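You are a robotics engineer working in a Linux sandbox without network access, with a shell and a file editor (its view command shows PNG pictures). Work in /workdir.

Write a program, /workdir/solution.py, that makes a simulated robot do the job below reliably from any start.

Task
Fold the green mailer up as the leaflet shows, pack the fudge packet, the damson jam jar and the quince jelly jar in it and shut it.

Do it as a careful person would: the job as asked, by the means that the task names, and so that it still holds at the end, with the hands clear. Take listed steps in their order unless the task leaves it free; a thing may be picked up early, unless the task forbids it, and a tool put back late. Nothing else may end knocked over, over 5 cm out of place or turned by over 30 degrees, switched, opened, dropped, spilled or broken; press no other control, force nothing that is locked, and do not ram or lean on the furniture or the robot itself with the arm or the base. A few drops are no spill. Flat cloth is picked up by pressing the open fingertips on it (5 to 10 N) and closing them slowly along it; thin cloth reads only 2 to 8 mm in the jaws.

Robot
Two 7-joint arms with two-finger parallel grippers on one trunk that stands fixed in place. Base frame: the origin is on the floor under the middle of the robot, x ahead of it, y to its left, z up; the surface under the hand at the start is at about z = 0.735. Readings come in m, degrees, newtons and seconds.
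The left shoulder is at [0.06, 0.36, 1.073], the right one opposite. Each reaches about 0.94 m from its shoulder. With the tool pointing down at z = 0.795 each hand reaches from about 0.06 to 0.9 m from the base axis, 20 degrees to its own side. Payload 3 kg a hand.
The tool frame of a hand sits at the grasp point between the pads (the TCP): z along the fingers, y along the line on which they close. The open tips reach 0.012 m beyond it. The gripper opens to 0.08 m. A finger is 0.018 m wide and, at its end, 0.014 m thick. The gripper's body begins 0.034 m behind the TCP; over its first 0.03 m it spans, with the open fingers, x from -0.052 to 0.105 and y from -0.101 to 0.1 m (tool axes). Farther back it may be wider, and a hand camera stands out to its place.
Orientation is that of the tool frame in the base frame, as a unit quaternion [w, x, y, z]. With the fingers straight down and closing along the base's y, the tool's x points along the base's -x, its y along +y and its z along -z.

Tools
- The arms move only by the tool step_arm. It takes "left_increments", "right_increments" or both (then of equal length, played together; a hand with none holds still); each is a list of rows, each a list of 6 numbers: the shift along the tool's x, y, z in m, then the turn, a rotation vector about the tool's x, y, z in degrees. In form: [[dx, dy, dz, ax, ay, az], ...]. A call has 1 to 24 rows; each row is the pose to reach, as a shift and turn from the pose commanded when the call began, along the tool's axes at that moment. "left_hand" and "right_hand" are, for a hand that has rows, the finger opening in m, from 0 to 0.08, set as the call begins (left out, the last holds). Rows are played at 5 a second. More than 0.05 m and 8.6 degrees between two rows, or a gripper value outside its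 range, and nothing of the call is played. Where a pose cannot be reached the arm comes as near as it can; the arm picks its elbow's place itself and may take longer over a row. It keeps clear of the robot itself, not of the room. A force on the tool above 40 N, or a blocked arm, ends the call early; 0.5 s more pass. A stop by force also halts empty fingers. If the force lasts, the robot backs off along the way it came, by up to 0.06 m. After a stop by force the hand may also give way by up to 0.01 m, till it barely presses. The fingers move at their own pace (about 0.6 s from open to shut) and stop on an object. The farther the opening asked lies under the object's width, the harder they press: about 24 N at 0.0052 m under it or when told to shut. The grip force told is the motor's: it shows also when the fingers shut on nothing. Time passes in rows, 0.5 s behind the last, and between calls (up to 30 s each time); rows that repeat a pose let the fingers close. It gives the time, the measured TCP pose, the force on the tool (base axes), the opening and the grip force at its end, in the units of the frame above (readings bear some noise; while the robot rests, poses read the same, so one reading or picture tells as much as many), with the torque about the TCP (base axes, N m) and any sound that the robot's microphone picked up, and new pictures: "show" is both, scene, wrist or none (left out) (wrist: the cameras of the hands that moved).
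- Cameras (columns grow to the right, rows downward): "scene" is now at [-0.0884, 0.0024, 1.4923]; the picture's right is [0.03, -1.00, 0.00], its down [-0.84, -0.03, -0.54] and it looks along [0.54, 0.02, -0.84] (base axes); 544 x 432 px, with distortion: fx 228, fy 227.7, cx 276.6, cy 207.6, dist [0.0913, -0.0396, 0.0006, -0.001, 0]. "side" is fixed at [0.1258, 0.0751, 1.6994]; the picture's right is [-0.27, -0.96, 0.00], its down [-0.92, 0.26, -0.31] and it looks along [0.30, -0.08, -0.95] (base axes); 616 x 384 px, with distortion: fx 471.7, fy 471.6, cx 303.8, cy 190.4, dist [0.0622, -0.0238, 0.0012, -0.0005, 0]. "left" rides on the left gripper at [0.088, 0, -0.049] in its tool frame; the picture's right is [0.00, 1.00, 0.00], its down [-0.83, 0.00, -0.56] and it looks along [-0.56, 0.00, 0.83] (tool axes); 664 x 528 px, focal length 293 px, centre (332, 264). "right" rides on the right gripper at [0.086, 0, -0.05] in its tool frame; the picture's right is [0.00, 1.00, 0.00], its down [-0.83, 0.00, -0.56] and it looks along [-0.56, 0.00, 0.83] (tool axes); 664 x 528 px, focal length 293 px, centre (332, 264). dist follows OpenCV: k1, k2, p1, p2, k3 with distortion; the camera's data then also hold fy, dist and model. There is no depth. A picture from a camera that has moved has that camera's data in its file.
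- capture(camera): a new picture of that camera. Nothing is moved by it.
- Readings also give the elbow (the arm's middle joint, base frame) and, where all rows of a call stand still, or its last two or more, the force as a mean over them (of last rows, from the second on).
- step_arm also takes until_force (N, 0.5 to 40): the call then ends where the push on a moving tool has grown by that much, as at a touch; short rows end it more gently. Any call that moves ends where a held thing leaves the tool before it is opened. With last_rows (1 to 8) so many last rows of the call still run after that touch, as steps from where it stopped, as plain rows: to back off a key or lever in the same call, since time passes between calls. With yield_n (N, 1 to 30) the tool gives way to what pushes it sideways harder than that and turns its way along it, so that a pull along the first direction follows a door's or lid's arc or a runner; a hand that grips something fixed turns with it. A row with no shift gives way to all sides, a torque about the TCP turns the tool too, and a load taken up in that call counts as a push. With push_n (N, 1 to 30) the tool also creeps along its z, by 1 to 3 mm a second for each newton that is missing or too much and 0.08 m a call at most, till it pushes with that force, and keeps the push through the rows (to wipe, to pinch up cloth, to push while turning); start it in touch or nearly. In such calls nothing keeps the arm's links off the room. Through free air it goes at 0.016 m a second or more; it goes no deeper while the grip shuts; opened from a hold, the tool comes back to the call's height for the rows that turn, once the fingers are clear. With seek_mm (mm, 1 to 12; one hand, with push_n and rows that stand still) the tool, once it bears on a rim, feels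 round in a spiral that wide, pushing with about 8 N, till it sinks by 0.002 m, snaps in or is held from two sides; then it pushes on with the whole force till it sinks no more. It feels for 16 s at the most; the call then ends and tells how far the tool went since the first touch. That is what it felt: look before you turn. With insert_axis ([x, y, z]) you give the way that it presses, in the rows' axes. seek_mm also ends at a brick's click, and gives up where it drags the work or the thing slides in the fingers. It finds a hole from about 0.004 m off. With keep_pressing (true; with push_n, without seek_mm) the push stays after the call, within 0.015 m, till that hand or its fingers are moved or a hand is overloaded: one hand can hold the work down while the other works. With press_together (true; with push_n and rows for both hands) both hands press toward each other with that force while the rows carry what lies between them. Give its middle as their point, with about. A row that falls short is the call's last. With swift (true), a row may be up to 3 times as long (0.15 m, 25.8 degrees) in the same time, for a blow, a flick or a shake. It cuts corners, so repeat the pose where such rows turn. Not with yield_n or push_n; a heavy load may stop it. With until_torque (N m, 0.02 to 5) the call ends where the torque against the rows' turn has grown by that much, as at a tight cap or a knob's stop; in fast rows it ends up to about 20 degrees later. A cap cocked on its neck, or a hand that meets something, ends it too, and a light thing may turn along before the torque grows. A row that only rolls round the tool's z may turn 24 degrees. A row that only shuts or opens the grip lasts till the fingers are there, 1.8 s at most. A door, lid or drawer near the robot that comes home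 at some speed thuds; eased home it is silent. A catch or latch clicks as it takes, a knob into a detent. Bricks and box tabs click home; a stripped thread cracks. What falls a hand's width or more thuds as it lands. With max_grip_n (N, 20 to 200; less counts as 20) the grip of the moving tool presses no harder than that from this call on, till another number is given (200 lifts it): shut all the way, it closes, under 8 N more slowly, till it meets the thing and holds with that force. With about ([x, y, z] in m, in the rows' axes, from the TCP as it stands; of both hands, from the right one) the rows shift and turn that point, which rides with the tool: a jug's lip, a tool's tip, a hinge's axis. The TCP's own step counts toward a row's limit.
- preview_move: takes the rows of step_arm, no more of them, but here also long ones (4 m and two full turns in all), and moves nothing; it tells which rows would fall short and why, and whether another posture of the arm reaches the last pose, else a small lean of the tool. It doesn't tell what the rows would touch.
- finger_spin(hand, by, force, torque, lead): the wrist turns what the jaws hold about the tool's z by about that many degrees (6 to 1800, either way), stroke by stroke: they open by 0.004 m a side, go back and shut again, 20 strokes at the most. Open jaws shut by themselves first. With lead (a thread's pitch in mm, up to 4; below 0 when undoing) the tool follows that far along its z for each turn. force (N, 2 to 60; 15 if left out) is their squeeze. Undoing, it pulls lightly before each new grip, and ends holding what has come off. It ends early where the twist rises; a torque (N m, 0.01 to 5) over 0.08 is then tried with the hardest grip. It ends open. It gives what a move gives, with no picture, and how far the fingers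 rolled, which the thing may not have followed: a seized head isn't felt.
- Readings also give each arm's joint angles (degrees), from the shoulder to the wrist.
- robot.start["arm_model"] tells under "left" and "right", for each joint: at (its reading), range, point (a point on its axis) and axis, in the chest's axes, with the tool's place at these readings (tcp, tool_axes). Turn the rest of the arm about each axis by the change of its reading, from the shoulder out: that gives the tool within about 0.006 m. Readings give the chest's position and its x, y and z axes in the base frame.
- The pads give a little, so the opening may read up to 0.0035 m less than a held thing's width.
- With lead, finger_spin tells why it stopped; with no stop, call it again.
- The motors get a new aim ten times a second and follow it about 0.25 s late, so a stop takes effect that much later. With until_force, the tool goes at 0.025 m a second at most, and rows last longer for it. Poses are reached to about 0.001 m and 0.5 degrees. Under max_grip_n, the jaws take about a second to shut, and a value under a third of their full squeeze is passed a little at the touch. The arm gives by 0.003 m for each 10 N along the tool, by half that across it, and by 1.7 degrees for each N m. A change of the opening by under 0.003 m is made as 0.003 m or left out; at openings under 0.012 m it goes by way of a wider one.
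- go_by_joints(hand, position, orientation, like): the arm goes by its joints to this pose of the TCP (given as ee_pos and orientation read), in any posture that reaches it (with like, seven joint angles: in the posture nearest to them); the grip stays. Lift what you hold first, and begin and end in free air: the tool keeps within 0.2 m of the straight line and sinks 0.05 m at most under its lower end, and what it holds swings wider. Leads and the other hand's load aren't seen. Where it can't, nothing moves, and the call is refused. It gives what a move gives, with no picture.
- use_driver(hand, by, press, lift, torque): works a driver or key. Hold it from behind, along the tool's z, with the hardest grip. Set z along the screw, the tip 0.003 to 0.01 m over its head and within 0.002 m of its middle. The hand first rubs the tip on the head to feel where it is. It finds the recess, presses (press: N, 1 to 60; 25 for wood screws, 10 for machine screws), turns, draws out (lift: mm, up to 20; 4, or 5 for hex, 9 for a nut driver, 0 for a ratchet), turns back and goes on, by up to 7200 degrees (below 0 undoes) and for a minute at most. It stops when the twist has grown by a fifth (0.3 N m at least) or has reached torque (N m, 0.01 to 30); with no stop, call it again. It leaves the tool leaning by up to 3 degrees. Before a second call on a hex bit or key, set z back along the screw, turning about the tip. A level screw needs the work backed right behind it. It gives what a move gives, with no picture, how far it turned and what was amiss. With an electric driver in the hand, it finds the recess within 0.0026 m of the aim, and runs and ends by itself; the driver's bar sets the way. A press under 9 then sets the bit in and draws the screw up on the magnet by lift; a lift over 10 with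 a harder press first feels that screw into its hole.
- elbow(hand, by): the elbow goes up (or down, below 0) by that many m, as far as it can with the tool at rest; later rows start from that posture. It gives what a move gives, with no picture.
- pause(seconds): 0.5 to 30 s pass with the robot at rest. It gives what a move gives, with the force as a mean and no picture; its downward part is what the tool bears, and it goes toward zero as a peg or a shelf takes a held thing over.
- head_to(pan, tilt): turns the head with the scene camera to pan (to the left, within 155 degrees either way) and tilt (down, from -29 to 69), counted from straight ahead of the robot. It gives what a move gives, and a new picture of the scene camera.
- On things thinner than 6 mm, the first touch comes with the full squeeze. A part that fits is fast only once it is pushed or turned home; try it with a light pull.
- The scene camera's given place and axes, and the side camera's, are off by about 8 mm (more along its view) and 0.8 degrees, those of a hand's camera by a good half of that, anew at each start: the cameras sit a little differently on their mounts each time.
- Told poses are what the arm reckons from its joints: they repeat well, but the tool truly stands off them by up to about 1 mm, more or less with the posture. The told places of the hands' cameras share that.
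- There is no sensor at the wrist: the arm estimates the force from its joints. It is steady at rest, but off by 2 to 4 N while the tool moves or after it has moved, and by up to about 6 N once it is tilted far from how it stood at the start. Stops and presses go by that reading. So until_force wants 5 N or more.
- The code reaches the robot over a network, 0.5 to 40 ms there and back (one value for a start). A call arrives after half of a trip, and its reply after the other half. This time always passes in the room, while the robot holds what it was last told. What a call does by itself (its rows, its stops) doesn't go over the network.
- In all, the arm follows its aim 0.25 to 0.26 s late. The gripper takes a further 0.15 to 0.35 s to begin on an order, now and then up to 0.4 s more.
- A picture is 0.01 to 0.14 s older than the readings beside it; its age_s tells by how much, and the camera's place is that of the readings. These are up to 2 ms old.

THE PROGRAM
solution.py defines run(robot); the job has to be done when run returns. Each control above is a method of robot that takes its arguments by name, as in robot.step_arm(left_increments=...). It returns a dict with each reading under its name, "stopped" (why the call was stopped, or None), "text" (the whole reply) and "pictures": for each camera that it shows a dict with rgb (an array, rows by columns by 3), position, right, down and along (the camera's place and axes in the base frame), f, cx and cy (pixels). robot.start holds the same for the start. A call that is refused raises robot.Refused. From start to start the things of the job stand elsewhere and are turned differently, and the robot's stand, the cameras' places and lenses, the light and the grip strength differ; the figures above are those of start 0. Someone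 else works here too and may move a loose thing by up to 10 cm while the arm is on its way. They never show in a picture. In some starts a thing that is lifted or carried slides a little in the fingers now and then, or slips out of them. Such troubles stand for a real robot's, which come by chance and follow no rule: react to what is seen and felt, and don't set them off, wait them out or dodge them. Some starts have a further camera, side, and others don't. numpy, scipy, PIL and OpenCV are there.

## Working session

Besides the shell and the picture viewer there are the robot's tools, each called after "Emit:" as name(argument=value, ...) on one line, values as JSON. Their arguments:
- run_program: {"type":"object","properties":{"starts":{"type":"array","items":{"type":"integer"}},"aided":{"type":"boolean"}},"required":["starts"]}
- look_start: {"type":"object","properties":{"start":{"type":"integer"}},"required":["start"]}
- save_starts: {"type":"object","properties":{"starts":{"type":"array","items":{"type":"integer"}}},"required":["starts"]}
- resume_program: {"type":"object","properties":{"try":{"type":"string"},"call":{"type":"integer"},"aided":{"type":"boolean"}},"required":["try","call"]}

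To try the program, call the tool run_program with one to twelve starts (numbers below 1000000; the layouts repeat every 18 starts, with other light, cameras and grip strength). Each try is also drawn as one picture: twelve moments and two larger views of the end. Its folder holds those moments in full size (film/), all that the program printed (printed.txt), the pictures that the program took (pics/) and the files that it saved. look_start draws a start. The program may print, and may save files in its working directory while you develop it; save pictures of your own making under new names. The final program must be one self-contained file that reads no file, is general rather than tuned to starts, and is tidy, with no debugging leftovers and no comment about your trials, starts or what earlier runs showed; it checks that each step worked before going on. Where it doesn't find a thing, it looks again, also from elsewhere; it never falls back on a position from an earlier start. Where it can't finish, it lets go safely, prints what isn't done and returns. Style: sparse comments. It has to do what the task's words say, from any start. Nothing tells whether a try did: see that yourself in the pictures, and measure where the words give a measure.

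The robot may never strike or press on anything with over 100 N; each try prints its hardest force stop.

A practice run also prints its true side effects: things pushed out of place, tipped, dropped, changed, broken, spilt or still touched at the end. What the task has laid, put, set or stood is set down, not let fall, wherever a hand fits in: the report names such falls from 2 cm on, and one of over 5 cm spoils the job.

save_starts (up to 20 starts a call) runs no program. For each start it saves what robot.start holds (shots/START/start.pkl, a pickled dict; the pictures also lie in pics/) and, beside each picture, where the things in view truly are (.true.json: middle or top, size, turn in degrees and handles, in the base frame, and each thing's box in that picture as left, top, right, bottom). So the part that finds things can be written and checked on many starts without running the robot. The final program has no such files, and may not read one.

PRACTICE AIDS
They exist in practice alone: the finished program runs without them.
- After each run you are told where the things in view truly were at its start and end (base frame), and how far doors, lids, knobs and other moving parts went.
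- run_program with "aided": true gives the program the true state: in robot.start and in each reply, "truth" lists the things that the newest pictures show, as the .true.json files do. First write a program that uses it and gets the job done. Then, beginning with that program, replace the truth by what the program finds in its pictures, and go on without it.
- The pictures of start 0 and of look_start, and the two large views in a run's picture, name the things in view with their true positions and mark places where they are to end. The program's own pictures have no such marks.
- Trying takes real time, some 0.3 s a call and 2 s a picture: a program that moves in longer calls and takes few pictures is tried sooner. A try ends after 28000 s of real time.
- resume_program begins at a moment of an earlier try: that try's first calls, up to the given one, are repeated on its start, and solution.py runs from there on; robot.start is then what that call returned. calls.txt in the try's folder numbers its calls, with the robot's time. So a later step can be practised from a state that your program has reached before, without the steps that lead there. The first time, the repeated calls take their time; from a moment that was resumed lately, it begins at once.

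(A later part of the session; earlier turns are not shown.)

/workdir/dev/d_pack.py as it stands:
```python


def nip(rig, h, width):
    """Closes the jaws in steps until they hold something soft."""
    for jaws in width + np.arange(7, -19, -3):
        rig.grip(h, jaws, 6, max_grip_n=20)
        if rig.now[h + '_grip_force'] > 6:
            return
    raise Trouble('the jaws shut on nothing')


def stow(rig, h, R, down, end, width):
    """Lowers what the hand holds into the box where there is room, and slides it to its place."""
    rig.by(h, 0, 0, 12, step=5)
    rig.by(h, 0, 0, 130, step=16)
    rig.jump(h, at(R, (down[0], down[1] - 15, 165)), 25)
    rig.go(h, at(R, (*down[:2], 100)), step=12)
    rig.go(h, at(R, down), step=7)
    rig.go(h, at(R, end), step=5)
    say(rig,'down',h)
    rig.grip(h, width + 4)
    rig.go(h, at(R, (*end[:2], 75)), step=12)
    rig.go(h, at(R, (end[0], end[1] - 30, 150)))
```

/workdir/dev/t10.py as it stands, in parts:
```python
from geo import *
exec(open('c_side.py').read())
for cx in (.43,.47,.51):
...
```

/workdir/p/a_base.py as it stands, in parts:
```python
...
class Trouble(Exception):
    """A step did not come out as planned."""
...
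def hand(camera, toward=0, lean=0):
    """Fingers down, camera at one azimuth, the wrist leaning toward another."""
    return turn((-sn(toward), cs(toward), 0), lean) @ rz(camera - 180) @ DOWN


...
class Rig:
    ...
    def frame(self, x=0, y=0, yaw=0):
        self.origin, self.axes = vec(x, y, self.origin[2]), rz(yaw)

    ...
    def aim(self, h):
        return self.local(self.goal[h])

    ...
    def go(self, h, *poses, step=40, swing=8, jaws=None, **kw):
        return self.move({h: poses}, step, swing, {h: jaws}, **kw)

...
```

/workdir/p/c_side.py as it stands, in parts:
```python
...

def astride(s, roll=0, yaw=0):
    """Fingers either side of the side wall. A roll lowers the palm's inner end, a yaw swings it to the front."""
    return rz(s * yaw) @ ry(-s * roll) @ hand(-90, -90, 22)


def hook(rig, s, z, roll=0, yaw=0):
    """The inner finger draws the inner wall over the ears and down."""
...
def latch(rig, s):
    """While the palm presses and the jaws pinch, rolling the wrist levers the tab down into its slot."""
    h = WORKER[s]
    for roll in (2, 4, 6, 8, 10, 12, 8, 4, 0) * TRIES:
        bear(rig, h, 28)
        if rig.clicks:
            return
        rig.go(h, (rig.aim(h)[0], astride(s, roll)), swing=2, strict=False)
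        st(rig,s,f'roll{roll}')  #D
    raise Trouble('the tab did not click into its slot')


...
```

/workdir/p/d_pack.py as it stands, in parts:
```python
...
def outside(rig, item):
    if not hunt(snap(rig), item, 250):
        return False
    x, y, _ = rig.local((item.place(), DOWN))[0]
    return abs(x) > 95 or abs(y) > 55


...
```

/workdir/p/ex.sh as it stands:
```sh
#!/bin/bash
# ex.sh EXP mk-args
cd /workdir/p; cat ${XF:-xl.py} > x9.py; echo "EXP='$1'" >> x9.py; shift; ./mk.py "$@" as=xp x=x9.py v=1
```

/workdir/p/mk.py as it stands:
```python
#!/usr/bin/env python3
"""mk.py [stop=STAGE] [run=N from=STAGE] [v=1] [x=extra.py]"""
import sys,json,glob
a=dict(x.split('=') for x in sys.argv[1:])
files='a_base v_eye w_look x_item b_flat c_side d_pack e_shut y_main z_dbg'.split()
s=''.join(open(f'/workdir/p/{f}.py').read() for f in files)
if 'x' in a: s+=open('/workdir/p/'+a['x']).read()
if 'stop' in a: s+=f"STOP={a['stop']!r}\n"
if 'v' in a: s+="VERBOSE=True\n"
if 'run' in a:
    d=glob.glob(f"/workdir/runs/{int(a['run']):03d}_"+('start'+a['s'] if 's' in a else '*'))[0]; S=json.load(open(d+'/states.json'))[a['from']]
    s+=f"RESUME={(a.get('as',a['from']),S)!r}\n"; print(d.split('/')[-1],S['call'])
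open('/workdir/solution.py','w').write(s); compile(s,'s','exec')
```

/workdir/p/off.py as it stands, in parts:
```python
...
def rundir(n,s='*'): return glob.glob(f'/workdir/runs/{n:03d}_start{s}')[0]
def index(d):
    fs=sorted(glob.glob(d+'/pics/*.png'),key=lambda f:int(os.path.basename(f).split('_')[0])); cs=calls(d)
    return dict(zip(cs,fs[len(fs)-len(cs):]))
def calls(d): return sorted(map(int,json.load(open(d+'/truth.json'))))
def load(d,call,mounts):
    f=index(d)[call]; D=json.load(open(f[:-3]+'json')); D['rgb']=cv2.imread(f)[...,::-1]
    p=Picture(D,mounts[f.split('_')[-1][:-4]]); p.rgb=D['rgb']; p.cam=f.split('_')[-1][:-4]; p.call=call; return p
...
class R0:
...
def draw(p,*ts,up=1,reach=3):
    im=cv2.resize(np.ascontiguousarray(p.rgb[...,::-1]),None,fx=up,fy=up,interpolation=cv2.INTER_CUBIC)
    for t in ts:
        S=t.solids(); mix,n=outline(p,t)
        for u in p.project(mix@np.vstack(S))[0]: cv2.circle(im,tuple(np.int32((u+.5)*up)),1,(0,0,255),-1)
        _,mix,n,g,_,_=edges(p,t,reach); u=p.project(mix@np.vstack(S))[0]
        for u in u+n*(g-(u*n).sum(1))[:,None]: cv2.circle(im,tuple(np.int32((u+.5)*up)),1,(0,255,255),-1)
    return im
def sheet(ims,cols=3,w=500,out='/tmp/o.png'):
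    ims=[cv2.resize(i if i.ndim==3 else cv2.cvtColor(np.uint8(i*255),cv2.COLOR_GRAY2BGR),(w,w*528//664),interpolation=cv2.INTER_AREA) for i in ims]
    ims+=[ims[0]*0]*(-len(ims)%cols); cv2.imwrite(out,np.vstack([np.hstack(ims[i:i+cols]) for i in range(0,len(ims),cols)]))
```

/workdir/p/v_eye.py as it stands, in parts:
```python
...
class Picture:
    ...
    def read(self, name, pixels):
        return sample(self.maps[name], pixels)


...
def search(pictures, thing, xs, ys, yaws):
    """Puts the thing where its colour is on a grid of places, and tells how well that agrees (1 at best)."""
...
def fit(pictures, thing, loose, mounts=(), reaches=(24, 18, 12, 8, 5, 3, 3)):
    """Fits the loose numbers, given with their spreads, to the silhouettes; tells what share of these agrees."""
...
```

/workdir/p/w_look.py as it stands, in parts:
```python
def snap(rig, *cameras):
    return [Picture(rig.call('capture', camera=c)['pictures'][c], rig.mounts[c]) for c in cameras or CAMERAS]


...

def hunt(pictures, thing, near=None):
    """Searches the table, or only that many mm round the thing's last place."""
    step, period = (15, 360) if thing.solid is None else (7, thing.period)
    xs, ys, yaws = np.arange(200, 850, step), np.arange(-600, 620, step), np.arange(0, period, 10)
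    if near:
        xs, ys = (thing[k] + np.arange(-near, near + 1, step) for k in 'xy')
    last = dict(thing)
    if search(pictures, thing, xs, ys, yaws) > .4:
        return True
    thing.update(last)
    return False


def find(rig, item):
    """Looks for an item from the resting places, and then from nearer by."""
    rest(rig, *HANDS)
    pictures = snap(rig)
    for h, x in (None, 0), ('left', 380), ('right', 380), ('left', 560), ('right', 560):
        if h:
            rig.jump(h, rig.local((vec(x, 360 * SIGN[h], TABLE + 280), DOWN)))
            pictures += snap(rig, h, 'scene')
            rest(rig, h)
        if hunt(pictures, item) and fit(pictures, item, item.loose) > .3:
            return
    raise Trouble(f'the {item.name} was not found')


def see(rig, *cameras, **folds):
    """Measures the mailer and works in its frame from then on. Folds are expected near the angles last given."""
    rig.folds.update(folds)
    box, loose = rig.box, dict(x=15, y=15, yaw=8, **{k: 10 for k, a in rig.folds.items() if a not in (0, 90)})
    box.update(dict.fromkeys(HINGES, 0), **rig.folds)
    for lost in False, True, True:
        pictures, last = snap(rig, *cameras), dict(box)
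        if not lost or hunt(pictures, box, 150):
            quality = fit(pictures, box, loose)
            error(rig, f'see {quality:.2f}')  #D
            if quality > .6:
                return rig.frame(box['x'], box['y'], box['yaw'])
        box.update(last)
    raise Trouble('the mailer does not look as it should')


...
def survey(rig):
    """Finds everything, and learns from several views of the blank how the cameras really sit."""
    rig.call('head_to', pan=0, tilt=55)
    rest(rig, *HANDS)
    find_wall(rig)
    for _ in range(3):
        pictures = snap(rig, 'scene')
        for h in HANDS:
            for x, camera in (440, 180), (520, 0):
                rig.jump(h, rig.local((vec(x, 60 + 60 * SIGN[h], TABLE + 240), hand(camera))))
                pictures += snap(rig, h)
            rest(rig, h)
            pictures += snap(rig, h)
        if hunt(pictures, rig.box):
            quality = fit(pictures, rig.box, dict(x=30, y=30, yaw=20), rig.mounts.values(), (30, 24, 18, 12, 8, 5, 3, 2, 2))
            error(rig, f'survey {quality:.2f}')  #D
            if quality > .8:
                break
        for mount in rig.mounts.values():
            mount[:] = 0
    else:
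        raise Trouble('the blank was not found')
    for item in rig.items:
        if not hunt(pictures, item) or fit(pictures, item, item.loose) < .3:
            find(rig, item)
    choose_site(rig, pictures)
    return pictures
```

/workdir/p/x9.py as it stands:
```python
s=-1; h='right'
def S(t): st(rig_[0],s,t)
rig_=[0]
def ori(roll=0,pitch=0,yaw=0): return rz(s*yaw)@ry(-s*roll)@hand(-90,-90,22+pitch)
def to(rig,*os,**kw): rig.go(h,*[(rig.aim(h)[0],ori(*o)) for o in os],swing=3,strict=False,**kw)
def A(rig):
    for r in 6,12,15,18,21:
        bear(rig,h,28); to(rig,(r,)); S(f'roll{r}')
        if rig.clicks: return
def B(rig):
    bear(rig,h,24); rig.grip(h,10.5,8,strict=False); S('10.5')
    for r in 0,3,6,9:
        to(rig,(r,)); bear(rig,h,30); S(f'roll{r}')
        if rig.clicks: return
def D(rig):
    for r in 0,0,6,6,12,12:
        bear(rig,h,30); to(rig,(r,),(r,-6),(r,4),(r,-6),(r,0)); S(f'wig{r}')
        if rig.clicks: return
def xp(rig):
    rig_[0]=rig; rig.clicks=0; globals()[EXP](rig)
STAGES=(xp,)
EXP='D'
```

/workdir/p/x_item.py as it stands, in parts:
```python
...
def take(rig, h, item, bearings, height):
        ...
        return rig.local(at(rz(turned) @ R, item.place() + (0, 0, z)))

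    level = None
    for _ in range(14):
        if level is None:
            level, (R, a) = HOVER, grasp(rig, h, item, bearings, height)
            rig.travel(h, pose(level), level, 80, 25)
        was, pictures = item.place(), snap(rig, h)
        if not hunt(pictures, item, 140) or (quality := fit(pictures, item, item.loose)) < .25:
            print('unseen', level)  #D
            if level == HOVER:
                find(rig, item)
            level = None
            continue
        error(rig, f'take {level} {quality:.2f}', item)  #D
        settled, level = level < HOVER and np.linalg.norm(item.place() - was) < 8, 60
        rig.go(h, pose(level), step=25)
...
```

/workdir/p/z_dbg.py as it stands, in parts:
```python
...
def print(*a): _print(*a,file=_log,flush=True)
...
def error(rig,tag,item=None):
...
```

Emit:
resume_program(try="150_start32", call=282, aided=true)

```text
start 32: the program ran to its end; ended at 546 s after 26 calls; force stops 0; side effects: treat box lid is still touched; treat box left side is still touched; treat box left inner is still touched; treat box front is still touched; picture: runs/151_start32/film.png
truly, at the start (base frame, m): green mailer middle [0.446, 0.063, 0.736], turned 109.0 degrees; fudge packet middle [0.436, -0.173, 0.744], turned 37.0 degrees; green mailer inside top [0.443, 0.061, 0.738], turned 109.0 degrees; damson jam jar middle [0.301, 0.231, 0.755], turned 134.0 degrees; quince jelly jar middle [0.355, 0.364, 0.755], turned 63.0 degrees; green mailer left inner wall middle [0.509, -0.118, 0.736], turned to -0.0 degrees (shut 90.0, open 0.0); green mailer left front ear middle [0.557, -0.014, 0.736], turned to -0.0 degrees (shut 90.0, open 0.0); green mailer left wall top middle [0.498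, -0.086, 0.736], turned to -0.0 degrees (shut 90.0, open 0.0); leaflet middle [0.806, 0.097, 0.868], turned -90.0 degrees; green mailer left outer wall middle [0.487, -0.053, 0.736], turned to -0.0 degrees (shut 90.0, open 0.0); green mailer right front ear middle [0.485, 0.191, 0.736], turned to -0.0 degrees (shut 90.0, open 0.0); green mailer right inner wall middle [0.384, 0.243, 0.736], turned to -0.0 degrees (shut 90.0, open 0.0); green mailer right wall top middle [0.395, 0.211, 0.736], turned to -0.0 degrees (shut 90.0, open 0.0); green mailer left back ear middle [0.408, -0.066, 0.736], turned to 0.0 degrees (shut 90.0, open 0.0); green mailer front wall middle [0.522, 0.089, 0.736], turned to 0.0 degrees (shut 90.0, open 0.0); green mailer right outer wall middle [0.406, 0.178, 0.736], turned to -0.0 degrees (shut 90.0, open 0.0)
truly, at the end (base frame, m): green mailer middle [0.469, 0.011, 0.737], turned 88.0 degrees; fudge packet middle [0.56, -0.322, 0.744], turned 0.0 degrees; green mailer inside top [0.465, 0.011, 0.738], turned 88.0 degrees; damson jam jar middle [0.579, 0.48, 0.755], turned 134.0 degrees; quince jelly jar middle [0.459, 0.479, 0.755], turned 63.0 degrees; green mailer left inner wall middle [0.466, -0.073, 0.771], turned to 108.0 degrees (shut 90.0, open 0.0); green mailer left outer wall middle [0.466, -0.079, 0.768], turned to 90.4 degrees (shut 90.0, open 0.0); green mailer left front ear middle [0.494, -0.077, 0.767], turned to 89.9 degrees (shut 90.0, open 0.0); green mailer left wall top middle [0.466, -0.076, 0.801], turned to 72.2 degrees (shut 90.0, open 0.0); green mailer right lid wing middle [0.428, 0.115, 0.846], turned to 1.5 degrees (shut 90.0, open 0.0); green mailer left back ear middle [0.439, -0.075, 0.766], turned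 to 89.9 degrees (shut 90.0, open 0.0); green mailer right inner wall middle [0.474, 0.155, 0.821], turned to 1.1 degrees (shut 90.0, open 0.0); green mailer right wall top middle [0.473, 0.138, 0.793], turned to 0.2 degrees (shut 90.0, open 0.0); green mailer left lid wing middle [0.42, -0.09, 0.846], turned to 0.1 degrees (shut 90.0, open 0.0); green mailer front wall middle [0.519, 0.009, 0.768], turned to 88.4 degrees (shut 90.0, open 0.0); green mailer lid middle [0.424, 0.013, 0.847], turned to 3.5 degrees (shut 90.0, open 0.0)
truly, parts that move: green mailer left inner wall turns from 90 (shut) to 0 (open) degrees: -0 at the start, -0 to 119.6 on the way, 108 at the end; green mailer left front ear turns from 90 (shut) to 0 (open) degrees: -0 at the start, -0 to 94.1 on the way, 89.9 at the end; green mailer left wall top turns from 90 (shut) to 0 (open) degrees: -0 at the start, -0 to 72.2 on the way, 72.2 at the end; green mailer left outer wall turns from 90 (shut) to 0 (open) degrees: -0 at the start, -0 to 90.4 on the way, 90.4 at the end; green mailer right front ear turns from 90 (shut) to 0 (open) degrees: -0 at the start, -0 to 86.3 on the way, 86.3 at the end; green mailer right inner wall turns from 90 (shut) to 0 (open) degrees: -0 at the start, -0 to 1.2 on the way, 1.1 at the end; green mailer right wall top turns from 90 (shut) to 0 (open) degrees: -0 at the start, -0 to 0.2 on the way, 0.2 at the end; green mailer left back ear turns from 90 (shut) to 0 (open) degrees: 0 at the start, 0 to 89.9 on the way, 89.9 at the end
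DONE
```

```bash
cd /workdir/p; ./ex.sh B run=150 from=latch_left
```

```text
150_start32 282
```

Emit:
resume_program(try="150_start32", call=282, aided=true)

```text
start 32: the program ran to its end; ended at 550 s after 27 calls; force stops 0; side effects: treat box lid is still touched; treat box right dust is still touched; treat box left side is still touched; treat box left inner is still touched; treat box left roll is still touched; picture: runs/152_start32/film.png
truly, at the start (base frame, m): green mailer middle [0.446, 0.063, 0.736], turned 109.0 degrees; fudge packet middle [0.436, -0.173, 0.744], turned 37.0 degrees; green mailer inside top [0.443, 0.061, 0.738], turned 109.0 degrees; damson jam jar middle [0.301, 0.231, 0.755], turned 134.0 degrees; quince jelly jar middle [0.355, 0.364, 0.755], turned 63.0 degrees; green mailer left inner wall middle [0.509, -0.118, 0.736], turned to -0.0 degrees (shut 90.0, open 0.0); green mailer left front ear middle [0.557, -0.014, 0.736], turned to -0.0 degrees (shut 90.0, open 0.0); green mailer left wall top middle [0.498, -0.086, 0.736], turned to -0.0 degrees (shut 90.0, open 0.0); leaflet middle [0.806, 0.097, 0.868], turned -90.0 degrees; green mailer left outer wall middle [0.487, -0.053, 0.736], turned to -0.0 degrees (shut 90.0, open 0.0); green mailer right front ear middle [0.485, 0.191, 0.736], turned to -0.0 degrees (shut 90.0, open 0.0); green mailer right inner wall middle [0.384, 0.243, 0.736], turned to -0.0 degrees (shut 90.0, open 0.0); green mailer right wall top middle [0.395, 0.211, 0.736], turned to -0.0 degrees (shut 90.0, open 0.0); green mailer left back ear middle [0.408, -0.066, 0.736], turned to 0.0 degrees (shut 90.0, open 0.0); green mailer front wall middle [0.522, 0.089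, 0.736], turned to 0.0 degrees (shut 90.0, open 0.0); green mailer right outer wall middle [0.406, 0.178, 0.736], turned to -0.0 degrees (shut 90.0, open 0.0)
truly, at the end (base frame, m): green mailer middle [0.47, 0.01, 0.737], turned 87.0 degrees; fudge packet middle [0.56, -0.322, 0.744], turned 0.0 degrees; damson jam jar middle [0.579, 0.48, 0.755], turned 134.0 degrees; quince jelly jar middle [0.459, 0.479, 0.755], turned 63.0 degrees; green mailer left inner wall middle [0.466, -0.074, 0.772], turned to 119.4 degrees (shut 90.0, open 0.0); green mailer left outer wall middle [0.466, -0.08, 0.768], turned to 90.4 degrees (shut 90.0, open 0.0); green mailer left front ear middle [0.501, -0.079, 0.771], turned to 90.0 degrees (shut 90.0, open 0.0); green mailer left wall top middle [0.466, -0.077, 0.801], turned to 60.1 degrees (shut 90.0, open 0.0); green mailer right lid wing middle [0.428, 0.115, 0.846], turned to 1.5 degrees (shut 90.0, open 0.0); green mailer left back ear middle [0.437, -0.076, 0.767], turned to 89.9 degrees (shut 90.0, open 0.0); green mailer right inner wall middle [0.477, 0.155, 0.821], turned to 1.1 degrees (shut 90.0, open 0.0); green mailer right wall top middle [0.477, 0.137, 0.792], turned to 0.2 degrees (shut 90.0, open 0.0); green mailer left lid wing middle [0.417, -0.09, 0.846], turned to 0.1 degrees (shut 90.0, open 0.0); green mailer front wall middle [0.527, 0.008, 0.767], turned to 75.9 degrees (shut 90.0, open 0.0); green mailer lid middle [0.422, 0.013, 0.847], turned to 5.1 degrees (shut 90.0, open 0.0); green mailer back wall middle [0.42, 0.013, 0.768], turned to 88.2 degrees (shut 90.0, open 0.0)
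truly, parts that move: green mailer left inner wall turns from 90 (shut) to 0 (open) degrees: -0 at the start, -0 to 121.2 on the way, 119.4 at the end; green mailer left front ear turns from 90 (shut) to 0 (open) degrees: -0 at the start, -0 to 90.1 on the way, 90 at the end; green mailer left wall top turns from 90 (shut) to 0 (open) degrees: -0 at the start, -0 to 60.1 on the way, 60.1 at the end; green mailer left outer wall turns from 90 (shut) to 0 (open) degrees: -0 at the start, -0 to 90.4 on the way, 90.4 at the end; green mailer right front ear turns from 90 (shut) to 0 (open) degrees: -0 at the start, -0 to -0 on the way, -0 at the end; green mailer right inner wall turns from 90 (shut) to 0 (open) degrees: -0 at the start, -0 to 1.1 on the way, 1.1 at the end; green mailer right wall top turns from 90 (shut) to 0 (open) degrees: -0 at the start, -0 to 0.2 on the way, 0.2 at the end; green mailer left back ear turns from 90 (shut) to 0 (open) degrees: 0 at the start, 0 to 90 on the way, 89.9 at the end
DONE
```

```bash
cd /workdir/p; ./ex.sh D run=150 from=latch_left
```

```text
150_start32 282
```

Emit:
resume_program(try="150_start32", call=282, aided=true)

```text
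start 32: the program ran to its end; ended at 559 s after 27 calls; force stops 0; side effects: treat box left side is still touched; treat box left inner is still touched; treat box left roll is still touched; picture: runs/153_start32/film.png
truly, at the start (base frame, m): green mailer middle [0.446, 0.063, 0.736], turned 109.0 degrees; fudge packet middle [0.436, -0.173, 0.744], turned 37.0 degrees; green mailer inside top [0.443, 0.061, 0.738], turned 109.0 degrees; damson jam jar middle [0.301, 0.231, 0.755], turned 134.0 degrees; quince jelly jar middle [0.355, 0.364, 0.755], turned 63.0 degrees; green mailer left inner wall middle [0.509, -0.118, 0.736], turned to -0.0 degrees (shut 90.0, open 0.0); green mailer left front ear middle [0.557, -0.014, 0.736], turned to -0.0 degrees (shut 90.0, open 0.0); green mailer left wall top middle [0.498, -0.086, 0.736], turned to -0.0 degrees (shut 90.0, open 0.0); leaflet middle [0.806, 0.097, 0.868], turned -90.0 degrees; green mailer left outer wall middle [0.487, -0.053, 0.736], turned to -0.0 degrees (shut 90.0, open 0.0); green mailer right front ear middle [0.485, 0.191, 0.736], turned to -0.0 degrees (shut 90.0, open 0.0); green mailer right inner wall middle [0.384, 0.243, 0.736], turned to -0.0 degrees (shut 90.0, open 0.0); green mailer right wall top middle [0.395, 0.211, 0.736], turned to -0.0 degrees (shut 90.0, open 0.0); green mailer left back ear middle [0.408, -0.066, 0.736], turned to 0.0 degrees (shut 90.0, open 0.0); green mailer front wall middle [0.522, 0.089, 0.736], turned to 0.0 degrees (shut 90.0, open 0.0); green mailer right outer wall middle [0.406, 0.178, 0.736], turned to -0.0 degrees (shut 90.0, open 0.0)
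truly, at the end (base frame, m): green mailer middle [0.469, 0.012, 0.738], turned 88.0 degrees; fudge packet middle [0.56, -0.322, 0.744], turned 0.0 degrees; damson jam jar middle [0.579, 0.48, 0.755], turned 134.0 degrees; quince jelly jar middle [0.459, 0.479, 0.755], turned 63.0 degrees; green mailer left inner wall middle [0.467, -0.072, 0.772], turned to 100.9 degrees (shut 90.0, open 0.0); green mailer left outer wall middle [0.467, -0.078, 0.77], turned to 90.4 degrees (shut 90.0, open 0.0); green mailer left front ear middle [0.496, -0.076, 0.768], turned to 89.9 degrees (shut 90.0, open 0.0); green mailer left wall top middle [0.469, -0.075, 0.802], turned to 79.5 degrees (shut 90.0, open 0.0); green mailer right lid wing middle [0.429, 0.116, 0.85], turned to 1.5 degrees (shut 90.0, open 0.0); green mailer right inner wall middle [0.476, 0.157, 0.823], turned to 1.1 degrees (shut 90.0, open 0.0); green mailer right wall top middle [0.474, 0.139, 0.794], turned to 0.2 degrees (shut 90.0, open 0.0); green mailer left lid wing middle [0.423, -0.089, 0.85], turned to 0.1 degrees (shut 90.0, open 0.0); green mailer front wall middle [0.52, 0.011, 0.768], turned to 88.1 degrees (shut 90.0, open 0.0); green mailer lid middle [0.426, 0.013, 0.851], turned to 1.4 degrees (shut 90.0, open 0.0); green mailer back wall middle [0.421, 0.014, 0.772], turned to 90.5 degrees (shut 90.0, open 0.0); green mailer right outer wall middle [0.473, 0.12, 0.765], turned to 57.3 degrees (shut 90.0, open 0.0)
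truly, parts that move: green mailer left inner wall turns from 90 (shut) to 0 (open) degrees: -0 at the start, -0 to 119.6 on the way, 100.9 at the end; green mailer left front ear turns from 90 (shut) to 0 (open) degrees: -0 at the start, -0 to 89.9 on the way, 89.9 at the end; green mailer left wall top turns from 90 (shut) to 0 (open) degrees: -0 at the start, -0 to 79.5 on the way, 79.5 at the end; green mailer left outer wall turns from 90 (shut) to 0 (open) degrees: -0 at the start, -0 to 90.4 on the way, 90.4 at the end; green mailer right front ear turns from 90 (shut) to 0 (open) degrees: -0 at the start, -0 to 86.3 on the way, 86.3 at the end; green mailer right inner wall turns from 90 (shut) to 0 (open) degrees: -0 at the start, -0 to 1.1 on the way, 1.1 at the end; green mailer right wall top turns from 90 (shut) to 0 (open) degrees: -0 at the start, -0 to 0.2 on the way, 0.2 at the end; green mailer left back ear turns from 90 (shut) to 0 (open) degrees: 0 at the start, 0 to 0 on the way, 0 at the end
DONE
```

```bash
cd /workdir; for r in 151 152 153; do cut -c1-170 runs/$r*/log.txt | tr -s ' ' | grep -v '^@'; done
```

```text
289 roll6 f89 b90? l5 o90.4 t64.4 tab=84.48,3.5 g=40.3 op9.9 [-87. -9. 42.] [-3. 5. 29.] [-0.16 -0.46 -0.38] box0,-1,-1.8 T0
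293 roll12 f89 b90? l5 o90.4 t68.3 tab=84.52,3.1 g=39.6 op11.8 [-87. -9. 41.] [-5. 2. 25.] [ 0.22 -1.01 -0.03] box0,-1,-1.8 T0
298 roll15 f89 b90? l5 o90.4 t69.6 tab=84.47,2.9 g=39.5 op12.7 [-87. -9. 41.] [-5. 3. 28.] [ 0.24 -0.83 0.28] box0,-1,-1.8 T0
302 roll18 f89 b90? l5 o90.4 t70.6 tab=84.54,2.8 g=40.0 op13.9 [-87. -9. 41.] [-4. 2. 26.] [-0.02 -0.91 0.27] box0,-1,-1.8 T0
308 roll21 f88 b92? l4 o90.4 t72.2 tab=84.59,2.6 g=40.0 op14.8 [-86. -9. 40.] [-3. 5. 24.] [-0.68 -1.13 0.41] box1,-2,-2.4 T0
DONE
288 10.5 f75 b88 l5 o90.4 t56.5 tab=82.59,4.4 g=7.8 op10.1 [-87. -9. 43.] [-1. -2. 2.] [-0.02 -0.04 -0.25] box-0,-3,-3.3 T1
294 roll0 f76 b88 l5 o90.4 t58.2 tab=82.15,4.2 g=3.1 op11.2 [-87. -9. 42.] [-5. 3. 30.] [-0.76 -0.1 -0.24] box-0,-3,-3.4 T0
298 roll3 f76 b88 l5 o90.4 t59.2 tab=83.87,4.1 g=2.8 op11.0 [-88. -9. 42.] [-4. 7. 30.] [-0.89 -0.2 -0.39] box-0,-3,-3.2 T0
304 roll6 f76 b88 l5 o90.4 t59.8 tab=83.95,4.0 g=3.0 op11.0 [-87. -10. 41.] [-5. 3. 31.] [-0.76 -0.21 -0.25] box-0,-3,-3.2 T0
309 roll9 f76 b88 l5 o90.4 t60.1 tab=84.38,4.0 g=5.0 op11.6 [-87. -10. 41.] [-7. 4. 31.] [-0.77 -0.34 -0.24] box0,-3,-3.1 T0
DONE
289 wig0 f89 b90 l4 o90.4 t60.0? tab=83.60,4.0 g=39.4 op8.9 [-88. -10. 42.] [-4. 2. 26.] [-0.8 0.16 -0.42] box-0,-1,-1.5 T1
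294 wig0 f88 b90 l3 o90.4 t61.5 tab=84.52,3.8 g=40.0 op8.9 [-87. -11. 42.] [-3. -1. 30.] [-0.83 0.21 -0.28] box0,-1,-1.0 T2
298 wig6 f88 b90 l2 o90.4 t68.8 tab=84.61,3.0 g=39.9 op9.9 [-87. -11. 41.] [-3. -2. 27.] [-0.82 -0.55 -0.03] box1,-2,-1.1 T2
305 wig6 f88 b90 l2 o90.4 t70.0 tab=84.56,2.9 g=39.6 op9.9 [-86. -12. 41.] [-3. 1. 29.] [-1.21 -0.42 -0.37] box1,-3,-1.2 T3
309 wig12 f88 b90 l1 o90.4 t79.5 tab=84.61,1.8 g=40.5 CLICK op12.0 [-85. -11. 40.] [-1. -1. 24.] [-1.12 -0.54 0.07] box2,-3,-2.0 T2
DONE
```

```bash
cd /workdir/p; python3 - <<'E'
s=open('c_side.py').read()
s=s.replace("def astride(s, roll=0, yaw=0):","def astride(s, roll=0, yaw=0, pitch=0):").replace("hand(-90, -90, 22)\n\n\ndef hook","hand(-90, -90, 22 + pitch)\n\n\ndef hook")
s=s.replace('''"""While the palm presses and the jaws pinch, rolling the wrist levers the tab down into its slot."""''','''"""While the palm presses and the jaws pinch, a roll levers the tab into its slot and a twist lets the pads slip."""''')
s=s.replace("(2, 4, 6, 8, 10, 12, 8, 4, 0) * TRIES","(3, 6, 9, 12, 14, 7, 0) * 3")
s=s.replace("rig.go(h, (rig.aim(h)[0], astride(s, roll)), swing=2, strict=False)","rig.go(h, *[(rig.aim(h)[0], astride(s, roll, 0, a)) for a in (0, -6, 3, -6, 0)], swing=3, strict=False)")
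open('c_side.py','w').write(s)
E
cat > t8.py <<'E'
exec(open('/workdir/p/off.py').read()); print=_print
ims=[]
d=rundir(149,25); r=R0(); C=calls(d); P=[load(d,c,r.mounts) for c in C[1:8]]
for p in P[0],P[1],P[4]: ims+=[p.rgb[...,::-1].copy(),p.maps['green'],p.maps['wood']]
d=rundir(149,29); r=R0(d,'pack'); C=calls(d); P=[load(d,c,r.mounts) for c in C[-2:]]
for p in P[1:]:
    t=r.items[1]; t.update(x=460,y=480); print(p.cam,hunt([p],t,140),t['x'],t['y'],fit([p],t,t.loose),t['x'],t['y'])
    ims+=[draw(p,t),p.maps['damson'],p.maps['jar']]
sheet(ims,3,400)
E
python3 t8.py; grep -A12 -m1 'unseen' ../runs/149_start29/log.txt | head -5
```

```text
left True 474.0 494.0 0.7671232876712328 456.3737197767067 477.38899441243854
unseen 60
398 take 105 0.74 damson x=458 y=479
unseen 60
405 take 105 0.77 damson x=458 y=479
unseen 60
```

View /tmp/o.png

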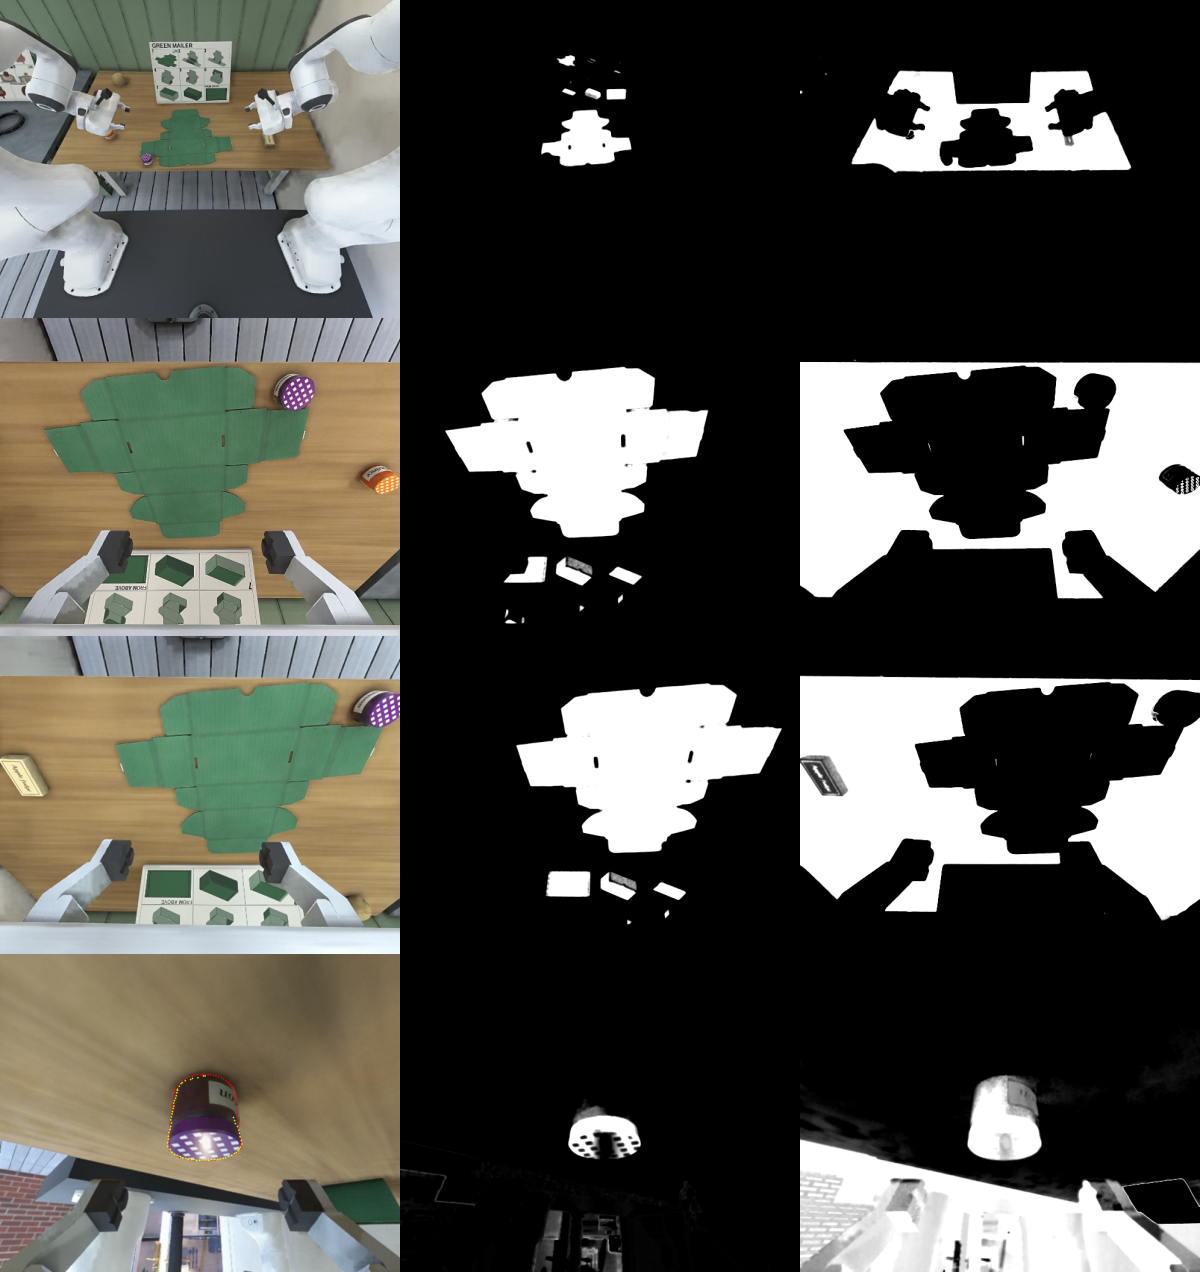

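```bash
cd /workdir/p; python3 - <<'E'
s=open('w_look.py').read()
a=s.index("def hunt("); b=s.index("def find(")
s=s[:a]+'''def hunt(pictures, thing, loose, near=None):
    """Searches the table, or that many mm round the last place, and fits the best places of several headings."""
    step, period = (15, 360) if thing.solid is None else (7, thing.period)
    xs, ys = np.arange(200, 850, step), np.arange(-600, 620, step)
    if near:
        xs, ys = (thing[k] + np.arange(-near, near + 1, step) for k in 'xy')
    last, rough, fitted = dict(thing), [], [(0, dict(thing))]
    for first in range(0, period, 40):
        rough.append((search(pictures, thing, xs, ys, np.arange(first, min(first + 40, period), 8)), dict(thing)))
    for score, place in sorted(rough, key=lambda r: -r[0])[:4]:
        if score > .3:
            thing.update(place)
            fitted.append((fit(pictures, thing, loose), dict(thing)))
    quality, place = max(fitted, key=lambda f: f[0])
    thing.update(place if quality > .25 else last)
    return quality


def follow(pictures, thing, loose, enough):
    """Fits a thing where it was last; if that does not agree well enough, it is searched for nearby."""
    last = dict(thing)
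    quality = fit(pictures, thing, loose)
    if quality < enough:
        thing.update(last)
        quality = hunt(pictures, thing, loose, 140)
    return quality


'''+s[b:]
s=s.replace("if hunt(pictures, item) and fit(pictures, item, item.loose) > .3:","if hunt(pictures, item, item.loose) > .3:")
a=s.index("    for lost in False"); b=s.index("    raise Trouble('the mailer does not")
s=s[:a]+'''    for _ in range(3):
        last, quality = dict(box), follow(snap(rig, *cameras), box, loose, .6)
        error(rig, f'see {quality:.2f}')  #D
        if quality > .6:
            return rig.frame(box['x'], box['y'], box['yaw'])
        box.update(last)
'''+s[b:]
s=s.replace("        if hunt(pictures, rig.box):","        if hunt(pictures, rig.box, dict(x=30, y=30, yaw=20)) > .25:")
s=s.replace("if not hunt(pictures, item) or fit(pictures, item, item.loose) < .3:","if hunt(pictures, item, item.loose) < .3:")
open('w_look.py','w').write(s)
s=open('x_item.py').read()
s=s.replace("if not hunt(pictures, item, 140) or (quality := fit(pictures, item, item.loose)) < .25:","if (quality := follow(pictures, item, item.loose, .55)) < .25:")
open('x_item.py','w').write(s)
s=open('d_pack.py').read()
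s=s.replace("if not hunt(snap(rig), item, 250):","if hunt(snap(rig), item, item.loose, 250) < .3:")
open('d_pack.py','w').write(s)
E
cat > t8.py <<'E'
exec(open('/workdir/p/off.py').read()); print=_print
for s in 25,22,24,26,29,32:
    d=rundir(149,s); r=R0(); C=calls(d); P=[load(d,c,r.mounts) for c in C[1:8]]; t=time.time()
    if s==25: print([(y,round(search(P,r.box,np.arange(200,850,15),np.arange(-600,620,15),[y]),2)) for y in (170,270,275,280,10)])
    q=hunt(P,r.box,dict(x=30,y=30,yaw=20)); q2=fit(P,r.box,dict(x=30,y=30,yaw=20),r.mounts.values(),(30,24,18,12,8,5,3,2,2))
    print(s,round(q,2),round(q2,2),[round(r.box[k]) for k in('x','y','yaw')],[(round(float(hunt(P,i,i.loose)),2),round(i['x']),round(i['y'])) for i in r.items],round(time.time()-t))
d=rundir(149,29); r=R0(d,'pack'); C=calls(d); p=load(d,C[-1],r.mounts); t=r.items[1]
for dx,dy in (0,0),(20,0),(40,30),(-60,60):
    t.update(x=460+dx,y=480+dy); print(round(follow([p],t,t.loose,.55),2),round(t['x']),round(t['y']))
E
python3 t8.py; ./mk.py run=149 s=22 from=latch_left stop=pack
```

```text
[(170, np.float64(0.77)), (270, np.float64(0.76)), (275, np.float64(0.77)), (280, np.float64(0.74)), (10, np.float64(0.75))]
25 0.43 0.95 [478, 77, 275] [(0.83, 513, -329), (0.66, 390, 253), (0.77, 541, 463)] 20
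22 0.53 0.92 [458, 43, 40] [(0.89, 343, -241), (0.74, 414, 287), (0.87, 563, 286)] 18
24 0.33 0.91 [439, 28, 264] [(0.65, 540, -379), (0.64, 506, 374), (0.74, 562, 220)] 19
26 0.68 0.94 [500, 126, 131] [(0.9, 624, -185), (0.62, 441, 382), (0.87, 628, 329)] 18
29 0.42 0.93 [423, 111, 261] [(0.83, 506, -325), (0.59, 314, 380), (0.86, 512, 354)] 19
32 0.37 0.92 [446, 63, 109] [(0.94, 435, -173), (0.71, 300, 231), (0.72, 353, 366)] 19
0.78 456 477
0.76 456 477
0.76 456 477
0.77 456 477
149_start22 257
```

Emit:
resume_program(try="149_start22", call=257)

```text
start 22: the program ran to its end; ended at 636 s after 74 calls; force stops 0; side effects: none; picture: runs/154_start22/film.png
truly, at the start (base frame, m): green mailer middle [0.458, 0.042, 0.736], turned 40.0 degrees; fudge packet middle [0.344, -0.242, 0.744], turned 117.0 degrees; green mailer inside top [0.455, 0.046, 0.738], turned 40.0 degrees; damson jam jar middle [0.414, 0.286, 0.755], turned -87.0 degrees; quince jelly jar middle [0.563, 0.285, 0.755], turned -8.0 degrees; green mailer front wall middle [0.509, -0.019, 0.736], turned to 0.0 degrees (shut 90.0, open 0.0); green mailer left front ear middle [0.424, -0.088, 0.736], turned to -0.0 degrees (shut 90.0, open 0.0); green mailer right lid wing middle [0.435, 0.23, 0.736], turned to 0.0 degrees (shut 90.0, open 0.0); green mailer right front ear middle [0.592, 0.051, 0.736], turned to -0.0 degrees (shut 90.0, open 0.0); green mailer right back ear middle [0.491, 0.173, 0.736], turned to 0.0 degrees (shut 90.0, open 0.0); green mailer right inner wall middle [0.605, 0.164, 0.736], turned to -0.0 degrees (shut 90.0, open 0.0); green mailer right wall top middle [0.579, 0.143, 0.736], turned to -0.0 degrees (shut 90.0, open 0.0);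 green mailer right outer wall middle [0.552, 0.121, 0.736], turned to -0.0 degrees (shut 90.0, open 0.0); green mailer left outer wall middle [0.363, -0.036, 0.736], turned to -0.0 degrees (shut 90.0, open 0.0); green mailer left wall top middle [0.336, -0.058, 0.736], turned to -0.0 degrees (shut 90.0, open 0.0); green mailer lid middle [0.356, 0.165, 0.736], turned to -0.0 degrees (shut 90.0, open 0.0)
truly, at the end (base frame, m): green mailer middle [0.474, 0.014, 0.736], turned 87.0 degrees; fudge packet middle [0.56, -0.321, 0.744], turned -180.0 degrees; green mailer inside top [0.47, 0.014, 0.738], turned 87.0 degrees; damson jam jar middle [0.459, 0.48, 0.755], turned -87.0 degrees; quince jelly jar middle [0.579, 0.48, 0.755], turned -9.0 degrees; green mailer right lid wing middle [0.428, 0.119, 0.847], turned to 1.1 degrees (shut 90.0, open 0.0); green mailer left lid wing middle [0.418, -0.086, 0.847], turned to -0.1 degrees (shut 90.0, open 0.0); green mailer right wall top middle [0.478, 0.102, 0.799], turned to 90.7 degrees (shut 90.0, open 0.0); green mailer left wall top middle [0.47, -0.074, 0.8], turned to 89.6 degrees (shut 90.0, open 0.0); green mailer right outer wall middle [0.478, 0.105, 0.768], turned to 89.6 degrees (shut 90.0, open 0.0); green mailer right back ear middle [0.45, 0.103, 0.767], turned to 89.4 degrees (shut 90.0, open 0.0); green mailer right inner wall middle [0.478, 0.098, 0.769], turned to 88.7 degrees (shut 90.0, open 0.0); green mailer left outer wall middle [0.47, -0.077, 0.768], turned to 89.6 degrees (shut 90.0, open 0.0); green mailer right front ear middle [0.506, 0.1, 0.767], turned to 89.5 degrees (shut 90.0, open 0.0); green mailer left front ear middle [0.498, -0.075, 0.767], turned to 89.4 degrees (shut 90.0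, open 0.0); green mailer left inner wall middle [0.47, -0.07, 0.769], turned to 89.7 degrees (shut 90.0, open 0.0)
truly, parts that move: green mailer front wall turns from 90 (shut) to 0 (open) degrees: 0 at the start, -13.4 to 104.8 on the way, 89.4 at the end; green mailer left front ear turns from 90 (shut) to 0 (open) degrees: -0 at the start, -0 to 156.3 on the way, 89.4 at the end; green mailer right lid wing turns from 90 (shut) to 0 (open) degrees: 0 at the start, 0 to 4.2 on the way, 1.1 at the end; green mailer right front ear turns from 90 (shut) to 0 (open) degrees: -0 at the start, -0 to 156 on the way, 89.5 at the end; green mailer right back ear turns from 90 (shut) to 0 (open) degrees: 0 at the start, 0 to 133.3 on the way, 89.4 at the end; green mailer right inner wall turns from 90 (shut) to 0 (open) degrees: -0 at the start, -0 to 110.9 on the way, 88.7 at the end; green mailer right wall top turns from 90 (shut) to 0 (open) degrees: -0 at the start, -0.2 to 99.3 on the way, 90.7 at the end; green mailer right outer wall turns from 90 (shut) to 0 (open) degrees: -0 at the start, -0 to 112.2 on the way, 89.6 at the end
```

```bash
cd /workdir; cut -c1-130 runs/154*/log.txt | tr -s ' ' | grep -v '^@'
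```

```text
262 roll3 g=25.4 op9.5 [-88. -11. 42.] [-8. 2. 25.] [-1.22 -0.36 -0.26]
264 roll6 g=25.3 op10.4 [-87. -11. 42.] [-7. 1. 26.] [-1.3 -0.34 -0.2 ]
271 roll9 g=25.1 op11.2 [-86. -11. 41.] [-4. 1. 27.] [-1.23 -0.2 -0.08]
272 roll12 g=25.5 op12.4 [-86. -10. 40.] [-2. 0. 26.] [-1.13 -0.37 0.16]
275 roll14 g=25.3 op13.1 [-85. -11. 40.] [-4. 0. 27.] [-1.38 -0.52 0.07]
276 roll7 g=24.8 op11.7 [-85. -11. 41.] [-0. 0. 28.] [-1.31 0.21 0.01]
277 roll0 g=25.3 op10.4 [-86. -11. 41.] [-0. 2. 29.] [-1.4 0.25 -0.12]
278 roll3 g=24.8 CLICK op10.0 [-86. -11. 40.] [-2. 1. 27.] [-1.28 -0.02 -0.16]
286 seat g=0.1 op24.1 [-83. -8. 39.] [-4. 7. 27.] [-0.92 -0.12 -0.08]
293 see 0.91 green x=474 y=14 yaw=88 front=88 back=89 fearL=90 bearL=90 outL=90 topL=90 inL=90 fearR=76 bearR=76 outR=56 topR=5
303 hooked g=0.4 op64.1 [88. -8. 46.] [-3. -0. 5.] [-0.22 -0.28 0.02]
304 shut g=24.6 op9.5 [87. -7. 46.] [-5. -2. 5.] [ 0.06 0.12 -0.08]
324 seat g=0.1 op23.8 [ 87. -11. 39.] [ 2. 4. 27.] [-0.73 -0.12 0.18]
331 see 0.86 green x=474 y=14 yaw=87 front=90 back=90 fearL=90 bearL=90 outL=90 topL=90 inL=90 fearR=90 bearR=90 outR=90 topR=90 
```

```bash
cd /workdir/p; python3 - <<'E'
s=open('w_look.py').read()
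s=s.replace("""    for score, place in sorted(rough, key=lambda r: -r[0])[:4]:
        if score > .3:""","""    for score, place in rough:
        if score > max(.3, *(r[0] - .1 for r in rough)):""")
s=s.replace("place if quality > .25 else last","place if quality > .15 else last").replace("yaw=20)) > .25:","yaw=20)) > .15:")
open('w_look.py','w').write(s)
E
./mk.py; cp ../solution.py ../sol_155.py
```

```text
(no output)
```

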